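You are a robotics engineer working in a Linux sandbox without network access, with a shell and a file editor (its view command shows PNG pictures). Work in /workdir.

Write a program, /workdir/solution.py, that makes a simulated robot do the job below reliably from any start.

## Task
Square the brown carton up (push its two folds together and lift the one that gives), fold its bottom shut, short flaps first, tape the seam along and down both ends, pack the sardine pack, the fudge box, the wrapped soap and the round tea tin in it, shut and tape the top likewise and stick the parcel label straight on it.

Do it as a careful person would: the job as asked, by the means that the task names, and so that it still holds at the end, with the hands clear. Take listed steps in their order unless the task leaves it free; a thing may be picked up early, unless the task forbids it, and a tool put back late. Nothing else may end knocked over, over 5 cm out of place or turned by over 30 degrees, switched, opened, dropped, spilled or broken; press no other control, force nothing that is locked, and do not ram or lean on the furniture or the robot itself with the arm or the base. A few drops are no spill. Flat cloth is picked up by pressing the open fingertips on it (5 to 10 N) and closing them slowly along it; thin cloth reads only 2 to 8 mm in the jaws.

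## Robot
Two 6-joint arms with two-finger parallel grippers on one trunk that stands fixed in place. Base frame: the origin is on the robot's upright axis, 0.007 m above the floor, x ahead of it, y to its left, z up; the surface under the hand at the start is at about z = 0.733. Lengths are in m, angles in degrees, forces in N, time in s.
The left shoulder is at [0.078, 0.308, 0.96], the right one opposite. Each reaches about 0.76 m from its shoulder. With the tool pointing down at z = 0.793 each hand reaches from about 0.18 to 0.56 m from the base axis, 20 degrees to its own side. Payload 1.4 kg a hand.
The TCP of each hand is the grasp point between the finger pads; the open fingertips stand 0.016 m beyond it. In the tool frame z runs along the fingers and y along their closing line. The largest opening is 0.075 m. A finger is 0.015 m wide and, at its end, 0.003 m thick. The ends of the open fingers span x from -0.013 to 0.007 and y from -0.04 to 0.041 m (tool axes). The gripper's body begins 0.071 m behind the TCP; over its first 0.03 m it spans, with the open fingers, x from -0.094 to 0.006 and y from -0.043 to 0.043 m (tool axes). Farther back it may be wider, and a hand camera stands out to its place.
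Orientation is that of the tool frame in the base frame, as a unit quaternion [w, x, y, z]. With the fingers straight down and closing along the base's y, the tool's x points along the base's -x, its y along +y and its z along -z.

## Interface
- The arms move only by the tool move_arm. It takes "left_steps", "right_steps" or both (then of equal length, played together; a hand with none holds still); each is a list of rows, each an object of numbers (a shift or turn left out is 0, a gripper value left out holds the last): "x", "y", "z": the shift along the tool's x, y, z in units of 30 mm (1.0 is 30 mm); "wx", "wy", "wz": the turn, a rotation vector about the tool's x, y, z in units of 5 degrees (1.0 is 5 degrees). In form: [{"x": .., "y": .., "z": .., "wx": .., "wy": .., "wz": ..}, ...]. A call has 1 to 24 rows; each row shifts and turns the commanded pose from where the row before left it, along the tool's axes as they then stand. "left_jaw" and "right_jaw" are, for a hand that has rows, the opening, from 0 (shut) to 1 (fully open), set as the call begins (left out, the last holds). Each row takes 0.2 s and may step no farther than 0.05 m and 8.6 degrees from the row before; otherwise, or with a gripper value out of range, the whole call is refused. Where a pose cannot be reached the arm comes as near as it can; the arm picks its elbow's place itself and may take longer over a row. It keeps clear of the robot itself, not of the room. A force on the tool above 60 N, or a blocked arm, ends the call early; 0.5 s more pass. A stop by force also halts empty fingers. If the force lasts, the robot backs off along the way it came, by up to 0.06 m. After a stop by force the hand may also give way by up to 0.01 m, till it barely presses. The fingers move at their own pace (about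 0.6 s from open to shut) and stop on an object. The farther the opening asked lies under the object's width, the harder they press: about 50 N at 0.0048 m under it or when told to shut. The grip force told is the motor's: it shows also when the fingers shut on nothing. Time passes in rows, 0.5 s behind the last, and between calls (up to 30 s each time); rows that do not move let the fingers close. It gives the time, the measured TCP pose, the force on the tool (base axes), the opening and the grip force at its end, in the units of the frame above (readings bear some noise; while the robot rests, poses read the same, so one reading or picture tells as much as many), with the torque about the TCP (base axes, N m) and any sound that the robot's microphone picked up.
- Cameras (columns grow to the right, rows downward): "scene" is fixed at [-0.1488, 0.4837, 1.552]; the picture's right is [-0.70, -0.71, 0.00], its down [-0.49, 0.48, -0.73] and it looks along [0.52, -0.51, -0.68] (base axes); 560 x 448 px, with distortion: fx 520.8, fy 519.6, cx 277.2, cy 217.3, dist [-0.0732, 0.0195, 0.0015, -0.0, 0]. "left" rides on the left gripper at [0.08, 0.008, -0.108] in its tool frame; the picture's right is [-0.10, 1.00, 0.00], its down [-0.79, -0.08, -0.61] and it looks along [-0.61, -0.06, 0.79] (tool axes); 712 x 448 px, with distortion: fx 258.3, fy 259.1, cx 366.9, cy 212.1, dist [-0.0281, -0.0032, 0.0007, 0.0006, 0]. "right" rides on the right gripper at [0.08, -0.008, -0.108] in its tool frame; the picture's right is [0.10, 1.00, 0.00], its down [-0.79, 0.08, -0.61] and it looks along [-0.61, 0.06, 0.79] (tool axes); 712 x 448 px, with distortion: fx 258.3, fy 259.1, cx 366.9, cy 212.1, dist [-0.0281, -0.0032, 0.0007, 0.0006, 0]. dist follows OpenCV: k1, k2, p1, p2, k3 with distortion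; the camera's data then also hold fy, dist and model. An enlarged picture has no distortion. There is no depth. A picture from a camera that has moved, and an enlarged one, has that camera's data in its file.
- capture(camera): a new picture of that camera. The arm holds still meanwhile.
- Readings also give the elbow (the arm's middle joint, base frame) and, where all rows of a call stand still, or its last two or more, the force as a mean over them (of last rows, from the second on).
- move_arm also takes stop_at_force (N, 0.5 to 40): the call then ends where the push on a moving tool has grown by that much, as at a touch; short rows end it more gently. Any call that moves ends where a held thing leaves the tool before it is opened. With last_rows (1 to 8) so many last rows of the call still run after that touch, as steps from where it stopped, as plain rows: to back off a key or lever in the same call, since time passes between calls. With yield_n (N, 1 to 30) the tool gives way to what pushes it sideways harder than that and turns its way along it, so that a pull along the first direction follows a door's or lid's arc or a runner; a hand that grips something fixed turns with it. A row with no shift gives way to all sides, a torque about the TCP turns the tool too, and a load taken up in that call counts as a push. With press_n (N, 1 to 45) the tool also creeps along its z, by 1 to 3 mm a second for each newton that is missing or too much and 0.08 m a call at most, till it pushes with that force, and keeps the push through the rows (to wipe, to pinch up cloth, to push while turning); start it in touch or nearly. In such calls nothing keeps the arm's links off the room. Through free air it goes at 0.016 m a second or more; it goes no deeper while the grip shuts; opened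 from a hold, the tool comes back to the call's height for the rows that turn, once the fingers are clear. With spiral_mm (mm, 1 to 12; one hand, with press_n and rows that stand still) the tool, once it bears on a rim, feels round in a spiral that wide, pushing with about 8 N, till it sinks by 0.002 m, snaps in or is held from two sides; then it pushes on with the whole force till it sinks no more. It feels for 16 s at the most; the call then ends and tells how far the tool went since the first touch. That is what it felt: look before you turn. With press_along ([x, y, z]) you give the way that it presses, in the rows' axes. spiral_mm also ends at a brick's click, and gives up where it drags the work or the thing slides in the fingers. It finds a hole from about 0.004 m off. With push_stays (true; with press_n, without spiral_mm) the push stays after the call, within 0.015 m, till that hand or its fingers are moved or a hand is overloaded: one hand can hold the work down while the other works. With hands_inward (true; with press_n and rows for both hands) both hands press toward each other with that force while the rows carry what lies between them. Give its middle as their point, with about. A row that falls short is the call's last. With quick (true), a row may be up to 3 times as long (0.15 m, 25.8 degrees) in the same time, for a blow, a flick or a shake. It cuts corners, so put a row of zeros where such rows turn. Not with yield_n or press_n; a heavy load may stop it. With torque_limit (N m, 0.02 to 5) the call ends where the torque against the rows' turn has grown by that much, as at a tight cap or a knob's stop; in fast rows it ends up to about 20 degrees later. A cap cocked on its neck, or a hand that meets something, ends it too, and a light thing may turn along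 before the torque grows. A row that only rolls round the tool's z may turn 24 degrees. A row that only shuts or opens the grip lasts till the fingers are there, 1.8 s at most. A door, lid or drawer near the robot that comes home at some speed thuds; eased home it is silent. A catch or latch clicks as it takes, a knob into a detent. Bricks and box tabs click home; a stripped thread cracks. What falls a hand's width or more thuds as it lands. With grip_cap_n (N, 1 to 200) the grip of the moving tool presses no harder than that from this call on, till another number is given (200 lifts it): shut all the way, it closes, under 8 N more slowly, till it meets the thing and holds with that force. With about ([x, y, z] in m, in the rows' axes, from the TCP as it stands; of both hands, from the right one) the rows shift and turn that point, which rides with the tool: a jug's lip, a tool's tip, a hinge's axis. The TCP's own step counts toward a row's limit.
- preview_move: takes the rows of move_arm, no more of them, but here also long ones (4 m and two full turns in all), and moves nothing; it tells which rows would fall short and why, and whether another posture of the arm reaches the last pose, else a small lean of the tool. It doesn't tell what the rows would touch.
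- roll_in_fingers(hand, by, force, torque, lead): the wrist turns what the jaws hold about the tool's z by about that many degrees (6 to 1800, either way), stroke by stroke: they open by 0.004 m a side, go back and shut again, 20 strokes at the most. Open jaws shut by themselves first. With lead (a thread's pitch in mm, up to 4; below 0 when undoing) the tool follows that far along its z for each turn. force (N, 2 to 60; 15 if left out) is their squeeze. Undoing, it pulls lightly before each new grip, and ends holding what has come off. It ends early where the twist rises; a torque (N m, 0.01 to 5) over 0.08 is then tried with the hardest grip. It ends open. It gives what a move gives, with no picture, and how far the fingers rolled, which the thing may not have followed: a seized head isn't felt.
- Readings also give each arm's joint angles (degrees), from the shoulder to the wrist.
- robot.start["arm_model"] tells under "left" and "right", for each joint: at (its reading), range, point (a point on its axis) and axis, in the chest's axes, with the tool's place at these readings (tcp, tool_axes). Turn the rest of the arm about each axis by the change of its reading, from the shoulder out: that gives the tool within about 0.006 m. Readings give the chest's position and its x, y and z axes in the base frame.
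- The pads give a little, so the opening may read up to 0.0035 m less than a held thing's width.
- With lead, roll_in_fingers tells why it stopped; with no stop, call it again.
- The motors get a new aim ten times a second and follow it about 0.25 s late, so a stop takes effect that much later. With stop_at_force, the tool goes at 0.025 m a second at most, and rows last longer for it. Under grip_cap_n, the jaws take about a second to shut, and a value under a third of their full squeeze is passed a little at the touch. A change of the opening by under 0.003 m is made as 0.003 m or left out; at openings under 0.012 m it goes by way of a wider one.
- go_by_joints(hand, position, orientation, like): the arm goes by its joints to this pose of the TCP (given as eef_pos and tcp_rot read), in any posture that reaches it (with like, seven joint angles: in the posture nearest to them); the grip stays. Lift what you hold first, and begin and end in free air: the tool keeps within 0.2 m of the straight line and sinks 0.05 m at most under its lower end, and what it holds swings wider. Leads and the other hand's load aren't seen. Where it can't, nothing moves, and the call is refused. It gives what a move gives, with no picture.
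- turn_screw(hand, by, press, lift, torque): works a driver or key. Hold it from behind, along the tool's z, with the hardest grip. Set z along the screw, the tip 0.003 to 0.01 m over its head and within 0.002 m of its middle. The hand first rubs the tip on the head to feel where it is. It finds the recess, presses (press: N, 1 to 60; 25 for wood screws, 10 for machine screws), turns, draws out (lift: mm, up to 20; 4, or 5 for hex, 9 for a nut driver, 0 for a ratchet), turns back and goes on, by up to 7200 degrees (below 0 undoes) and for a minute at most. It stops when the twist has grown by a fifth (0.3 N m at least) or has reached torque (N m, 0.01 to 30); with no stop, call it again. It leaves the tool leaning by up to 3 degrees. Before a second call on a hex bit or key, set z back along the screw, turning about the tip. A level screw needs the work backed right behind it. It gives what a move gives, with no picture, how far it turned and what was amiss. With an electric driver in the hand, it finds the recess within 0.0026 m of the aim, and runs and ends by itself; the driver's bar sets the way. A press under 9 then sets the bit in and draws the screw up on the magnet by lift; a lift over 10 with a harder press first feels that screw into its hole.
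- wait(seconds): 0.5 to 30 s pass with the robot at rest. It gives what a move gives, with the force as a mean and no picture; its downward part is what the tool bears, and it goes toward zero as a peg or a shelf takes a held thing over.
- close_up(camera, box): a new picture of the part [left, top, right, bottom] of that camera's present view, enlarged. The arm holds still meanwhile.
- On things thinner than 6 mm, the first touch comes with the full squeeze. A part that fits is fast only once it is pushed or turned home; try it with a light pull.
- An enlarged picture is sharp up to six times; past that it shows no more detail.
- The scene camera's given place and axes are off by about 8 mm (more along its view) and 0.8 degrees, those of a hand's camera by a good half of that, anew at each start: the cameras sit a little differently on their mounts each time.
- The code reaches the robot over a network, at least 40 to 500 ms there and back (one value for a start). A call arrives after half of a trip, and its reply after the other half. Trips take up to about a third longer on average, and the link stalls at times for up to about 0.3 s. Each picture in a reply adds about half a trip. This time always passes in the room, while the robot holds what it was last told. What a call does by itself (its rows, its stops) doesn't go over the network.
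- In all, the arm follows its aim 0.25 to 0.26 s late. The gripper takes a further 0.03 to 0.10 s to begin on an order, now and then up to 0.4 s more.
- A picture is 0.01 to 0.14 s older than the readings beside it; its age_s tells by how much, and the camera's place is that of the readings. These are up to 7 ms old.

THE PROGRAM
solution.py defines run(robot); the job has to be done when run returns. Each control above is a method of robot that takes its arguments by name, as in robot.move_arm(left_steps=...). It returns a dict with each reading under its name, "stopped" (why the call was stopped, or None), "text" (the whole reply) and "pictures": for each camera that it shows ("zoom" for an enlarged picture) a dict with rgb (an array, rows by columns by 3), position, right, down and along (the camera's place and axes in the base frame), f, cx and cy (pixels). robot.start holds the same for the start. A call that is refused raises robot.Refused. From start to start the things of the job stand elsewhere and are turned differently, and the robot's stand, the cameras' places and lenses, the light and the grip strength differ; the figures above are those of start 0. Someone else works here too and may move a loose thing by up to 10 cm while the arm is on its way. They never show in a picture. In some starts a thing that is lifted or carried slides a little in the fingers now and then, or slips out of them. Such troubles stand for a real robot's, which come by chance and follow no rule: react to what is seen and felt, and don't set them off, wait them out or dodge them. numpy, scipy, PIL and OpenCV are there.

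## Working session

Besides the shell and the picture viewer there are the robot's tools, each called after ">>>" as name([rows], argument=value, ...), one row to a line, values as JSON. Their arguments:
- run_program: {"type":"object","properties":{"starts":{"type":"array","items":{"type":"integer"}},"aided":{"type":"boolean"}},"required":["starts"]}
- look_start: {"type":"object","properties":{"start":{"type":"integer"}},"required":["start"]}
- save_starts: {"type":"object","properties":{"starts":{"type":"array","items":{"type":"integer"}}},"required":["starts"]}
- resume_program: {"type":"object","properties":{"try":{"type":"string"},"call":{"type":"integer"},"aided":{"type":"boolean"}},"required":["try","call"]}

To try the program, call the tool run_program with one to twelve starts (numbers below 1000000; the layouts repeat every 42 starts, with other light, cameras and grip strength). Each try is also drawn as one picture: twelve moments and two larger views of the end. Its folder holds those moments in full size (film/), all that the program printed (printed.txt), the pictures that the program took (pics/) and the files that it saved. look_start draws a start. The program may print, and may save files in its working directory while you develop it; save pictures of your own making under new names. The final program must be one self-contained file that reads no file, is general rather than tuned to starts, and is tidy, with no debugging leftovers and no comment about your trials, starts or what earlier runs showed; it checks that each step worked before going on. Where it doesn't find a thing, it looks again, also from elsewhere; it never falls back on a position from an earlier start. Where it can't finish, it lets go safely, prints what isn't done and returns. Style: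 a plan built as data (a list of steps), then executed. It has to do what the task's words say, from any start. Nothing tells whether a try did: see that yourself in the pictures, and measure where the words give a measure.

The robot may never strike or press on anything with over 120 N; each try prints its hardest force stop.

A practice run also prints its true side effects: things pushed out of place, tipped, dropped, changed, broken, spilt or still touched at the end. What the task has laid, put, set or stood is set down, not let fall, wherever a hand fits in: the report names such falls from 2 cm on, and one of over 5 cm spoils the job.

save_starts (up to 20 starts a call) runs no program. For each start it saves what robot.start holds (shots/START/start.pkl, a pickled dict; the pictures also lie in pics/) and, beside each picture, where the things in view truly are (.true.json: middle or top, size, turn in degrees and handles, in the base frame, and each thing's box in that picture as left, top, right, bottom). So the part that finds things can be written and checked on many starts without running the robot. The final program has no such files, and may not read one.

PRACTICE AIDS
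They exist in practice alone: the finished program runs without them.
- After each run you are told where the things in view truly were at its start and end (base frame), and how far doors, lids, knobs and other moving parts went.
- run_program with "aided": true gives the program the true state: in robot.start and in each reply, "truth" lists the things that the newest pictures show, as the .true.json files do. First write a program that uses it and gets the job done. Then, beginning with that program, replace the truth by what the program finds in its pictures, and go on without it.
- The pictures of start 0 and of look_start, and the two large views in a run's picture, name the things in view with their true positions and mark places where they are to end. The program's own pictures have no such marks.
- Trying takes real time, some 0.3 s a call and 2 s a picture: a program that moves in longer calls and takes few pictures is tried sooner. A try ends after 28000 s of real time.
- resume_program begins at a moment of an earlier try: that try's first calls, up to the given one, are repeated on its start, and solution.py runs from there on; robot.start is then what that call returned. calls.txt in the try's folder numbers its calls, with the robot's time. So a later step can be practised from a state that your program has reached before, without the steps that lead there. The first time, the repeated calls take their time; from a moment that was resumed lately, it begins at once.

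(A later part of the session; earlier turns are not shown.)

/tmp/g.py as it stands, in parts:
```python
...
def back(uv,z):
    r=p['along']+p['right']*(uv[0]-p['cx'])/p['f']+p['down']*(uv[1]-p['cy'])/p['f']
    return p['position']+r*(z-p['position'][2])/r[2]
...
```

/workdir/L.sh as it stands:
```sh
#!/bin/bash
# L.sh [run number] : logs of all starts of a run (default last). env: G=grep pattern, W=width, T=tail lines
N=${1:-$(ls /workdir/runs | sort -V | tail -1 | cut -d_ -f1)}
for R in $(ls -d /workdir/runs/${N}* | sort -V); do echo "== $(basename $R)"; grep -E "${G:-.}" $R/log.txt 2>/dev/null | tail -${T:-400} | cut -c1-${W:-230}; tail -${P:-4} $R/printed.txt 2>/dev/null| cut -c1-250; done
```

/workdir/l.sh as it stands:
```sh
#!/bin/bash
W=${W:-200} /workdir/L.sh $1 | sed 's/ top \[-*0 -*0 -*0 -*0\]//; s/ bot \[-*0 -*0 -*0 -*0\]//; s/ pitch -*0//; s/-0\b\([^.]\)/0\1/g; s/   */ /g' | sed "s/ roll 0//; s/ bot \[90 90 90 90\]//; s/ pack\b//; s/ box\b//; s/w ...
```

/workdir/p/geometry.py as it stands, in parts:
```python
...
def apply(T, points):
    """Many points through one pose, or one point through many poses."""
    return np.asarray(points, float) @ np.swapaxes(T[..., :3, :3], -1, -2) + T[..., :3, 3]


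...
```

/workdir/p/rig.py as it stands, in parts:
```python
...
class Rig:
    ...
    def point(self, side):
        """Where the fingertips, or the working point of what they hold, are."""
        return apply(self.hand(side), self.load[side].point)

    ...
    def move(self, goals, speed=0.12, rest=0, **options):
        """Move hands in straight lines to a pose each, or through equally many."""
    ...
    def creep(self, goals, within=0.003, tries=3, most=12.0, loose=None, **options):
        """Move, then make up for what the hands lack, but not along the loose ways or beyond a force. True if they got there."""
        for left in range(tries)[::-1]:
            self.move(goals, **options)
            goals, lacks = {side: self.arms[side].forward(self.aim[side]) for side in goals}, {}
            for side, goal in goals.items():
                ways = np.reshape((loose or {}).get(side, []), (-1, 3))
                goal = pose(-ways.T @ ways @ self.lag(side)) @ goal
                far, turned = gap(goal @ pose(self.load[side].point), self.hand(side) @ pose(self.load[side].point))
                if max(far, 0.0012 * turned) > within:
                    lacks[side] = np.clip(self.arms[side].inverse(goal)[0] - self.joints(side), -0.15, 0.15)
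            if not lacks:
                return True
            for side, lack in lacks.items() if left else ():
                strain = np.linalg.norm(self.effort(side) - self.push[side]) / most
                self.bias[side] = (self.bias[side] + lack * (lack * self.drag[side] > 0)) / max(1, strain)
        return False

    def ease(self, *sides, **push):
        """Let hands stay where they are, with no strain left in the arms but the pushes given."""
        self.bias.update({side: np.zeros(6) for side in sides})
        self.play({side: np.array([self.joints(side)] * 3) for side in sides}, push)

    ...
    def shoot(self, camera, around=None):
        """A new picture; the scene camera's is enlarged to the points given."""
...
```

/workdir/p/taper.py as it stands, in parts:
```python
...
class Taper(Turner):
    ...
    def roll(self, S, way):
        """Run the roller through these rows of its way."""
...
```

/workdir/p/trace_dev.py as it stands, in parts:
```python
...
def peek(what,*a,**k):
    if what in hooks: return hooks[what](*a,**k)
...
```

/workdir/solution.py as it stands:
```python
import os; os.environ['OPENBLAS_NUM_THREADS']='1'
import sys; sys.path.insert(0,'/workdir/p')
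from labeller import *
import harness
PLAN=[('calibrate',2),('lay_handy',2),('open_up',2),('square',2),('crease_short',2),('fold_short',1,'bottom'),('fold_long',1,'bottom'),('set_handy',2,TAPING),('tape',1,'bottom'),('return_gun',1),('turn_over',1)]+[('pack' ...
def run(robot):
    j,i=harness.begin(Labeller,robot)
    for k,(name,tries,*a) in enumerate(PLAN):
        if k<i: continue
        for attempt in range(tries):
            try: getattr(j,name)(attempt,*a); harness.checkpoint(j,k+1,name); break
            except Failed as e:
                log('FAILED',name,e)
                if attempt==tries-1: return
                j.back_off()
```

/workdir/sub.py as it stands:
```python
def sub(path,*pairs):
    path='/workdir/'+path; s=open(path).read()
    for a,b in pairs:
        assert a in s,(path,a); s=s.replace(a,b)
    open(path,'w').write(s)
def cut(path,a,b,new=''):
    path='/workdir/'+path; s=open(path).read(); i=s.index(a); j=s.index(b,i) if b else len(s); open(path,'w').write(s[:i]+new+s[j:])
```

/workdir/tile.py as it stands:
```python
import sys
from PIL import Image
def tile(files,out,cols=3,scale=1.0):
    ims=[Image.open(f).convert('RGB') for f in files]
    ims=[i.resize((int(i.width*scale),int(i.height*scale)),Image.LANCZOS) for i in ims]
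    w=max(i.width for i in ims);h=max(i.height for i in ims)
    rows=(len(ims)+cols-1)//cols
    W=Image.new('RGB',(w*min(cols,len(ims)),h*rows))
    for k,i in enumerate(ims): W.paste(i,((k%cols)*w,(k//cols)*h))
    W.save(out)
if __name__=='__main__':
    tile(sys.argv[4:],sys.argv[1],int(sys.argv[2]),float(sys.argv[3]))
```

```bash
cd /workdir && sed -n '1,39p;73,153p' p/taper.py; python3 tile.py v/a.png 2 1.2 runs/082_start3/film/10* runs/082_start3/film/11*
```

```text
from turner import *

# ---------------------------------------------------------------- taping

# The roller's way: along the seam and above it, the gun's backward lean, and the push along the seam and upward.
# It goes lightly round the edges, where a push would make it jump.
END = LENGTH / 2 + CARD / 2 + ROLLER
TAPE_WAY = np.array([(-END - 0.05, -0.03, 12, 0, 0), (-END - 0.004, -0.068, 12, 0, 0), (-END, -0.068, 12, 6.2, 0), (-END, -0.009, 12, 6.2, 0),
                     (-END, -0.007, 12, 1, 0), (-END + 0.002, 0.015, 14, 0.5, 0), (-END + 0.028, ROLLER + 0.002, 16, 0.5, 0),
                     (-END + 0.028, ROLLER, 16, 0.7, -6), (0.01, ROLLER, 16, 0.7, -6), (END - 0.045, ROLLER, -25, 0.7, -6),
                     (END - 0.025, ROLLER, -30, 0, -6), (END - 0.025, ROLLER, -30, 0, -1), (END + 0.002, 0.012, -40, 0, 0),
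                     (END + 0.002, -0.016, -45, 0, 0), (END, -0.016, -45, -6, 0), (END, -0.068, -45, -6, 0), (END + 0.004, -0.068, -45, 0, 0),
                     (END + 0.06, -0.02, -45, 0, 0)])

# The way's stretches: from which row to which, and how often the tape is heard to pay out on them if it sticks all along.
UP_WALL, FIRST_HALF, SECOND_HALF, DOWN_WALL, CUT = (0, 3, 3), (3, 8, 7), (8, 10, 5), (10, 15, 3), (15, 17, 0)
HANDOVER = SECOND_HALF[0]


def gun_poses(S, way):
    return S @ pose(way[:, :1] * X + way[:, 1:2] * Z, rot(Y, -way[:, 2]) @ axes(Y, -Z))


def gun_grips(for_taping):
    """Tool poses on the gun's handle, and what each costs. For taping, the hand's camera has to be over the roll."""
    tilt, ahead = (grid(range(14, 30, 3), [1]) if for_taping else grid(range(-5, 36, 5), (1, -1))).T
    return pose(-0.004 * Z, rot(Y, -tilt) @ axes(-Z, ahead[:, None] * X)), ((tilt - 20) / (9 if for_taping else 40)) ** 2


class Taper(Turner):
    """Tapes a seam with the gun in the right hand, while the left one holds the carton."""

    def gun_places(self, steps):
        """Level frames for the gun, shifted and turned about its roll from where it belongs, and what each costs for lack of room."""
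        gun = self.home["tape gun"]
        roll = apply(gun.pose, ROLL)
        places = pose(roll + steps * [1, 1, 0], rot(Z, steps[:, 2])) @ pose(-roll)
        return places @ gun.pose @ GUN_HOLD, self.crowding(places, shape("tape gun", gun), self.solids("tape gun"), 0.03, 0.03)

    def tape_plan(self, carton, end, grip):
        """The right hand's way with the gun, and the left hand's two holds: first on both long flaps, then beside the seam."""
        S, solids = seam_frame(carton), self.solids("carton", "tape gun")
        shut = shape("carton", bent(carton, {(wall, end): 90 for wall in WALLS}))
        guns = gun_poses(S, TAPE_WAY)
        held = balls_round(shape("tape gun", Thing(pose())), grip)
        way = self.choose("right", [Stage(gun @ grip, 0.022, solids, held=held) for gun in guns], stay=0)
        bulk = [solid._replace(half=np.add(solid.half, 0.012 * bool(solid.colour))) for solid in shape("tape gun", Thing(pose()))]
        passing = [(moved(gun, bulk), q) for gun, q in zip(guns, self.arms["right"].inverse(way.poses)[0])]
        along, tilt, flip = grid((0.065, 0.08), range(-10, 61, 5), (0, 180)).T
        first = S @ tip_at(np.outer(along, X), rot(Y, 180 + tilt) @ rot(Z, flip))
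        spots = np.repeat(grid((0.06, 0.03, 0, -0.03), [-0.068], [0]), len(ANY_TURN), 0)
        second = tip_on(apply(S, spots), np.tile(ANY_TURN, (4, 1, 1)), Z)
        holds = []
        for poses, opening, moments, prefer in ((first, OPEN, passing[HANDOVER:HANDOVER + 1], ((tilt - 25) / 40) ** 2 + 10 * (along - 0.065)),
                                                (second, 0, passing[HANDOVER:], 2 * (1 + second[:, 2, 2]) ** 2 + ((spots[:, 0] + 0.03) / 0.05) ** 2)):
            stages = [Stage(pose((0.03 + 0.6 * opening) * Z) @ poses, opening, solids + moments[0][0], other=moments[0][1])]
            holds.append(self.choose("left", stages + [Stage(poses, opening, solids + gun, shut, other=q) for gun, q in moments], prefer))
        return way, *holds

    def roll(self, S, way):
        """Run the roller through these rows of its way."""
        grip = inv(self.load["right"].thing.pose)
        for start, goal in zip(way, way[1:]):
            for step in np.linspace(start, goal, int(np.linalg.norm((goal - start)[:2]) / 0.017) + 2)[1:]:
                push = S[:3, :3] @ (step[3] * X + step[4] * Z)
                heard = len(self.sounds)  #D
                self.creep({"right": gun_poses(S, step[None]) @ grip}, 0.004, 2, 4, {"right": unit(push)}, speed=0.04, push={"right": push})
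                log("     roll", mm(step[:2]), mm(apply(inv(S), self.point("right"))), (self.effort("right") @ S[:3, :3]).round(), self.sounds[heard:].replace("heard: ", ""))  #D
                if self.opening("right") < 0.012:
                    raise Failed("the tape gun slipped out of the jaws")
                if np.linalg.norm(self.lag("right")) > 0.022:
                    raise Failed("the tape gun's roller left its way")

    def lay_tape(self, S, *stretches):
        """Roll along stretches, and to and fro over each, more firmly, if too little tape paid out. Gives whether it stuck all along."""
        stuck = True
        for first, last, pieces in stretches:
            way, self.sounds = TAPE_WAY[first:last + 1], ""
            self.roll(S, way)
            log("   rips", self.sounds.count("rip"), "of", pieces)  #D
            if self.sounds.count("rip") < pieces:
                firm, self.sounds = way[np.abs(way[:, 3:] - way[-1, 3:]).max(1) < 1] * [1, 1, 1, 1.25, 1.4], ""
                self.roll(S, [*firm[::-1], *firm[1:]])
                log("   again", self.sounds.count("rip"))  #D
                stuck &= self.sounds.count("rip") >= 2 * pieces - 2
        return stuck

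    def tape(self, attempt, end):
        """Press the long flaps shut, and lay tape up one end of the carton, along the seam and down the other end."""
        if not self.load["right"].name:
            self.take_gun()
        for _ in range(2):
            way, first, second = self.tape_plan(self.watch(free=["left"]), end, inv(self.load["right"].thing.pose))
            log("   tape", why(way, first, second))  #D
            self.come_to([way, first], (None, OPEN))
            self.check_held("right")
        self.move({"left": pose(0.035 * Z) @ first.poses[1]}, 0.05)
        self.creep({"left": first.poses[1]}, 0.005, 2, loose={"left": Z}, speed=GENTLY, push={"left": -20 * Z})
        carton = self.watch(bent(self.carton, {(wall, end): 90 for wall in WALLS}), free=())
        if flap_angles(carton, LONG, end).min() < 78 and end not in self.shut:
            raise Failed("the long flaps did not go down")
        S, self.things["carton"] = seam_frame(carton), bent(carton, {(wall, end): 90 for wall in WALLS})
        self.shut.add(end)
        self.load["right"] = self.load["right"]._replace(point=self.load["right"].thing.pose[:3, 3])
        stuck = self.lay_tape(S, UP_WALL, FIRST_HALF)
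        self.ease(*SIDES, right=-6 * Z)
        self.move({"left": first.poses[0]}, 0.05)
        second = self.tape_plan(self.watch(free=()), end, inv(self.load["right"].thing.pose))[2]
        log("   second", why(second))  #D
        self.come_to([second])
        self.creep({"left": second.poses[1]}, 0.004, 2, loose={"left": Z}, speed=0.035)
        self.move({"left": second.poses[1]}, rest=3, push={"left": -20 * Z})
        S = seam_frame(self.watch(free=()))
        stuck &= self.lay_tape(S, SECOND_HALF, DOWN_WALL, CUT)
        self.load["right"] = self.load["right"]._replace(point=TIP)
        self.ease("left")
        self.move({"left": second.poses[0]}, 0.05)
        self.lookout("left", S[:3, 3], 0.5, 0.45)
        if not stuck:
            raise Failed("the tape did not stick all along")
```

View /workdir/v/a.png

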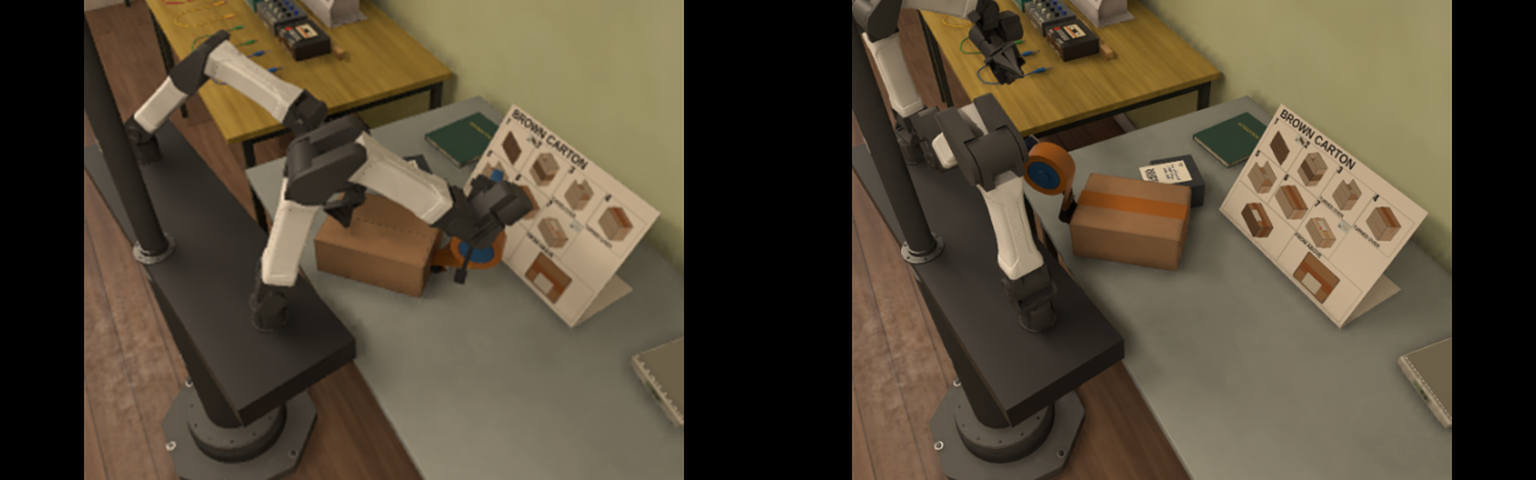

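```bash
cd /workdir && python3 - <<'E'
from sub import *
sub('p/rig.py',('''                self.bias[side] = (self.bias[side] + lack * (lack * self.drag[side] > 0)) / max(1, strain)''',
'''                kept = np.median([0 * lack, self.bias[side], self.bias[side] + lack], 0)
                self.bias[side] = np.where(lack * self.drag[side] > 0, self.bias[side] + lack, kept) / max(1, strain)'''))
sub('p/taper.py',("self.roll(S, [*firm[::-1], *firm[1:]])","""back = np.where(np.abs(firm[:, 3:4]) < 1, [1, 1, 1, -1, 1], 1) * firm
                self.roll(S, [*back[::-1], *firm])"""),
("stuck &= self.sounds.count(\"rip\") >= 2 * pieces - 2","stuck &= self.sounds.count(\"rip\") >= 2 * pieces - 3"),
('''        self.ease("left")
        self.move({"left": second.poses[0]}, 0.05)
''','''        self.shoot("scene"), peek("truth", "cut")  #D
        self.ease("left")
        self.shoot("scene"), peek("truth", ("eased", mm(apply(inv(S), self.point("left")))))  #D
        self.move({"left": second.poses[0]}, 0.05)
        self.shoot("scene"), peek("truth", ("up", mm(apply(inv(S), self.point("left")))))  #D
'''))
E
sed -i "s/('tape',1,'top')/('tape',2,'top')/" solution.py
```

```text
(no output)
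```

>>> resume_program(try="082_start3", call=940, aided=true)

```text
start 3: the program ran to its end; ended at 1540 s after 235 calls; force stops 0; side effects: gift fudge broken; picture: runs/083_start3/film.png
truly, at the start (base frame, m): brown carton middle [0.308, -0.283, 0.743], turned -82.0 degrees; sardine pack middle [0.36, 0.131, 0.754], turned 136.0 degrees; brown carton inside top [0.264, -0.289, 0.83], turned -82.0 degrees; fudge box middle [0.373, -0.08, 0.759], turned -121.0 degrees; wrapped soap middle [0.287, -0.016, 0.755], turned 72.0 degrees; round tea tin middle [0.508, 0.089, 0.76], turned -80.0 degrees; parcel label middle [0.537, -0.078, 0.816], turned -112.0 degrees; brown carton left bottom flap middle [0.214, -0.26, 0.75], turned to 0.0 degrees (shut 90.0, open 0.0); brown carton front bottom flap middle [0.215, -0.295, 0.743], turned to 0.0 degrees (shut 90.0, open 0.0); brown carton left wall middle [0.303, -0.248, 0.75], turned to 2.0 degrees (shut 90.0, open 0.0); brown carton back bottom flap middle [0.238, -0.464, 0.753], turned to 0.0 degrees (shut 90.0, open 0.0); brown carton left top flap middle [0.392, -0.236, 0.75], turned to 0.0 degrees (shut 90.0, open 0.0); brown carton back wall middle [0.331, -0.451, 0.753], turned to 178.0 degrees (shut 90.0, open 0.0); brown carton front top flap middle [0.401, -0.27, 0.743], turned to 0.0 degrees (shut 90.0, open 0.0); brown carton right bottom flap middle [0.247, -0.498, 0.746], turned to -0.0 degrees (shut 90.0, open 0.0); brown carton right wall middle [0.336, -0.486, 0.746], turned to 2.0 degrees (shut 90.0, open 0.0)
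truly, at the end (base frame, m): brown carton middle [0.48, -0.207, 0.793], turned -54.0 degrees; parcel label middle [0.41, -0.261, 0.846], turned -144.0 degrees; brown carton back wall middle [0.339, -0.309, 0.794], turned to 90.2 degrees (shut 90.0, open 0.0); brown carton back top flap middle [0.374, -0.284, 0.844], turned to 90.1 degrees (shut 90.0, open 0.0); brown carton right top flap middle [0.456, -0.322, 0.84], turned to 89.9 degrees (shut 90.0, open 0.0); brown carton left top flap middle [0.363, -0.194, 0.84], turned to 89.9 degrees (shut 90.0, open 0.0); brown carton right wall middle [0.481, -0.357, 0.793], turned to 89.8 degrees (shut 90.0, open 0.0); label feeder middle [0.561, -0.087, 0.779], turned -112.0 degrees; brown carton left wall middle [0.338, -0.159, 0.793], turned to 89.8 degrees (shut 90.0, open 0.0); brown carton front top flap middle [0.445, -0.232, 0.844], turned to 90.2 degrees (shut 90.0, open 0.0); blue tape gun middle [0.349, -0.768, 0.77], turned 1.0 degrees; carton leaflet middle [0.693, -0.417, 0.874], turned -94.0 degrees
truly, parts that move: brown carton left bottom flap turns from 90 (shut) to 0 (open) degrees: 0 at the start, 0 to 89.9 on the way, 89.7 at the end; brown carton front bottom flap turns from 90 (shut) to 0 (open) degrees: 0 at the start, 0 to 90.1 on the way, 90 at the end; brown carton left wall turns from 90 (shut) to 0 (open) degrees: 2 at the start, 2 to 89.9 on the way, 89.8 at the end; brown carton back bottom flap turns from 90 (shut) to 0 (open) degrees: 0 at the start, 0 to 90.1 on the way, 90 at the end; brown carton left top flap turns from 90 (shut) to 0 (open) degrees: 0 at the start, 0 to 115.6 on the way, 89.9 at the end; brown carton back wall turns from 90 (shut) to 0 (open) degrees: 178 at the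 start, 90.1 to 178 on the way, 90.2 at the end; brown carton front top flap turns from 90 (shut) to 0 (open) degrees: 0 at the start, 0 to 90.3 on the way, 90.2 at the end; brown carton right bottom flap turns from 90 (shut) to 0 (open) degrees: -0 at the start, -0 to 89.9 on the way, 89.7 at the end
```

```bash
cd /workdir && ./l.sh 083 | grep -v " push [0-9]" | grep -v "roll \[[0-9]\|roll \[-[0-9]* -\|roll \[-[0-9][0-9] \|tape gun\|tape ((" ; cat runs/083_start3/printed.txt
```

```text
== 083_start3
940 begin 07:39:51 (/workdir/runs/082_start3/ck0940.pkl 2)
957 seen carton 0.85/0.85 338 [382 -219 52] yaw 124 c 90 top [87 50 87 51] ERR [0 -2 0] -0.2 [0 -1 0 -1 -1 0 0 0 0]
968 seen carton 0.92/0.92 189 [382 -216 51] yaw 124 c 90 top [87 49 87 51] ERR [1 0 -1] -0.3 [0 -1 -1 -1 -1 0 0 0 0]
977 strain left:(135 22) 7
980 seen carton 0.94/0.94 154 [382 -216 50] yaw 124 c 90 top [89 89 90 89] ERR [1 1 -1] -0.3 [0 -1 -1 0 -2 0 0 0 0]
992 rips 5 of 3
994 roll [-136 4] [-138 -1 7] [1 0 0] 
996 roll [-135 15] [-131 -2 20] [0 0 0] 
997 roll [-122 15] [-116 0 15] [0 0 0] 
998 roll [-109 15] [-101 -2 17] [-1 1 1] 
1000 roll [-109 13] [-105 1 11] [0 0 -5] rip
1007 roll [-5 13] [-7 0 11] [0 1 -4] rip
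1008 rips 7 of 7
1013 seen carton 0.79/0.79 217 [382 -219 52] yaw 124 c 90 top [90 90 90 90] ERR [1 -2 0] -0.3 [0 0 0 0 0 0 0 0 0]
1013 second ((l 1.1))
1018 strain left:(172 28) 5
1021 seen carton 0.76/0.76 157 [382 -217 51] yaw 124 pitch 1 c 90 top [90 90 90 90] ERR [0 0 0] 0 [0 0 0 0 0 0 0 0 0]
1033 rips 5 of 5
1043 rips 4 of 3
1050 rips 1 of 0
1051 cut TRUE [381 -216 51] yaw 124 c 90 top [90 90 90 90]
1053 (eased [-3 -67 7]) TRUE [381 -216 51] yaw 124 c 90 top [90 90 90 90]
1055 (up [5 -68 8]) TRUE [376 -212 51] yaw 124 c 90 top [90 90 90 90]
1056 STEP 20 tape | sim 1384 wall 490 cpu 5
1065 down 0 [0 -1 -2] [0 0 -4]
1070 gun is off by 24 8.76
1070 STEP 21 return_gun | sim 1403 wall 513 cpu 6
1076 seen carton 0.72/0.72 258 [388 -146 52] yaw 131 c 90 top [90 90 90 90] ERR [-1 -3 0] -0.2 [0 0 0 0 0 0 0 0 0]
1076 label way ((left 7.79 margin 5 lack [1.2 0.8 0.3 0 0 1.2 1.1 1 0] q [-37 43 46 -70 -1 -95]))
1076 shift ((l 0.1) (r 0.4)) [410 -260] 123
1082 seen carton 0.73/0.73 202 [390 -143 51] yaw 131 c 90 top [90 90 90 90] ERR [1 -1 0] -0.5 [0 0 0 0 0 0 0 0 0]
1086 ([388 -146 52] (([-6 -2 -1] [7 -9 0]) ([4 -3 0] [-7 7 0]))) TRUE [389 -142 52] yaw 131 c 90 top [90 90 90 90]
1089 ([388 -146 64] (([-1 0 -1] [6 -7 2]) ([5 -3 0] [-6 7 0]))) TRUE [386 -142 52] yaw 131 c 90 top [90 90 90 90]
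1092 ([410 -260 64] (([0 -1 -1] [5 -9 1]) ([6 -4 -1] [-5 7 1]))) TRUE [406 -255 52] yaw 124 c 90 top [90 90 90 90]
1095 ([410 -260 52] (([-1 6 -11] [7 -11 -2]) ([-3 -3 -9] [-4 9 -3]))) TRUE [411 -260 52] yaw 126 c 90 top [90 90 90 90]
1102 seen carton 0.73/0.73 305 [411 -262 52] yaw 125 c 90 top [90 90 90 90] ERR [0 -2 0] -0.4 [0 0 0 0 0 0 0 0 0]
1106 seen feeder 0.67/0.67 273 [539 -77 74] -22 ERR [2 1 -1] -0.4 []
1106 label way ((left 2.7 margin 19 lack [0 0 0 0 0 0.7 0.6 0.3 0] q [-45 41 47 -66 21 -98]))
1115 pinched 0
1117 0 TRUE label [517 -67 156] -22 tilt 35
1117 STEP 22 take_label | sim 1466 wall 574 cpu 13
1120 seen carton 0.77/0.77 158 [410 -262 52] yaw 125 c 90 top [90 90 90 90] ERR [0 -2 0] -0.4 [0 0 0 0 0 0 0 0 0]
1120 stick ((l 2.3) (r 0))
1126 ([36 0 59] [411 -262 846]) TRUE label [414 -266 144] -54 tilt 23
1129 ([38 0 28] [411 -262 846]) TRUE label [414 -266 118] -54 tilt 17
1132 ([44 1 14] [411 -262 846]) TRUE label [410 -262 111] -55 tilt 0
1136 ([42 1 13] [411 -262 846]) TRUE label [411 -264 113] -54 tilt 0
1148 out TRUE label [410 -261 104] -54 tilt 0
1175 end TRUE label [410 -261 104] -54 tilt 0
1175 STEP 23 stick_label | sim 1539 wall 657 cpu 14
```

```bash
cd /workdir; wc -l p/*.py; cat solution.py; ls
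```

```text
   136 p/arms.py
   229 p/closer.py
   306 p/former.py
   118 p/geometry.py
   189 p/handler.py
    78 p/harness.py
    89 p/labeller.py
   113 p/models.py
   174 p/mover.py
    86 p/packer.py
   192 p/planner.py
   216 p/rig.py
   250 p/sight.py
   134 p/survey.py
   157 p/taper.py
    19 p/trace_dev.py
    97 p/turner.py
  2583 total
import os; os.environ['OPENBLAS_NUM_THREADS']='1'
import sys; sys.path.insert(0,'/workdir/p')
from labeller import *
import harness
PLAN=[('calibrate',2),('lay_handy',2),('open_up',2),('square',2),('crease_short',2),('fold_short',1,'bottom'),('fold_long',1,'bottom'),('set_handy',2,TAPING),('tape',1,'bottom'),('return_gun',1),('turn_over',1)]+[('pack',1,n) for n in GOODS]+[('set_handy',2,FOLDING),('fold_short',1,'top'),('fold_long',1,'top'),('set_handy',2,TAPING),('tape',2,'top'),('return_gun',1),('take_label',1),('stick_label',1)]
def run(robot):
    j,i=harness.begin(Labeller,robot)
    for k,(name,tries,*a) in enumerate(PLAN):
        if k<i: continue
        for attempt in range(tries):
            try: getattr(j,name)(attempt,*a); harness.checkpoint(j,k+1,name); break
            except Failed as e:
                log('FAILED',name,e)
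                if attempt==tries-1: return
                j.back_off()
L.sh
dev_solution.py
dry.py
l.sh
ov.py
p
pic.py
pics
runs
shots
solution.py
src
start0
sub.py
t
tile.py
top.py
v
```

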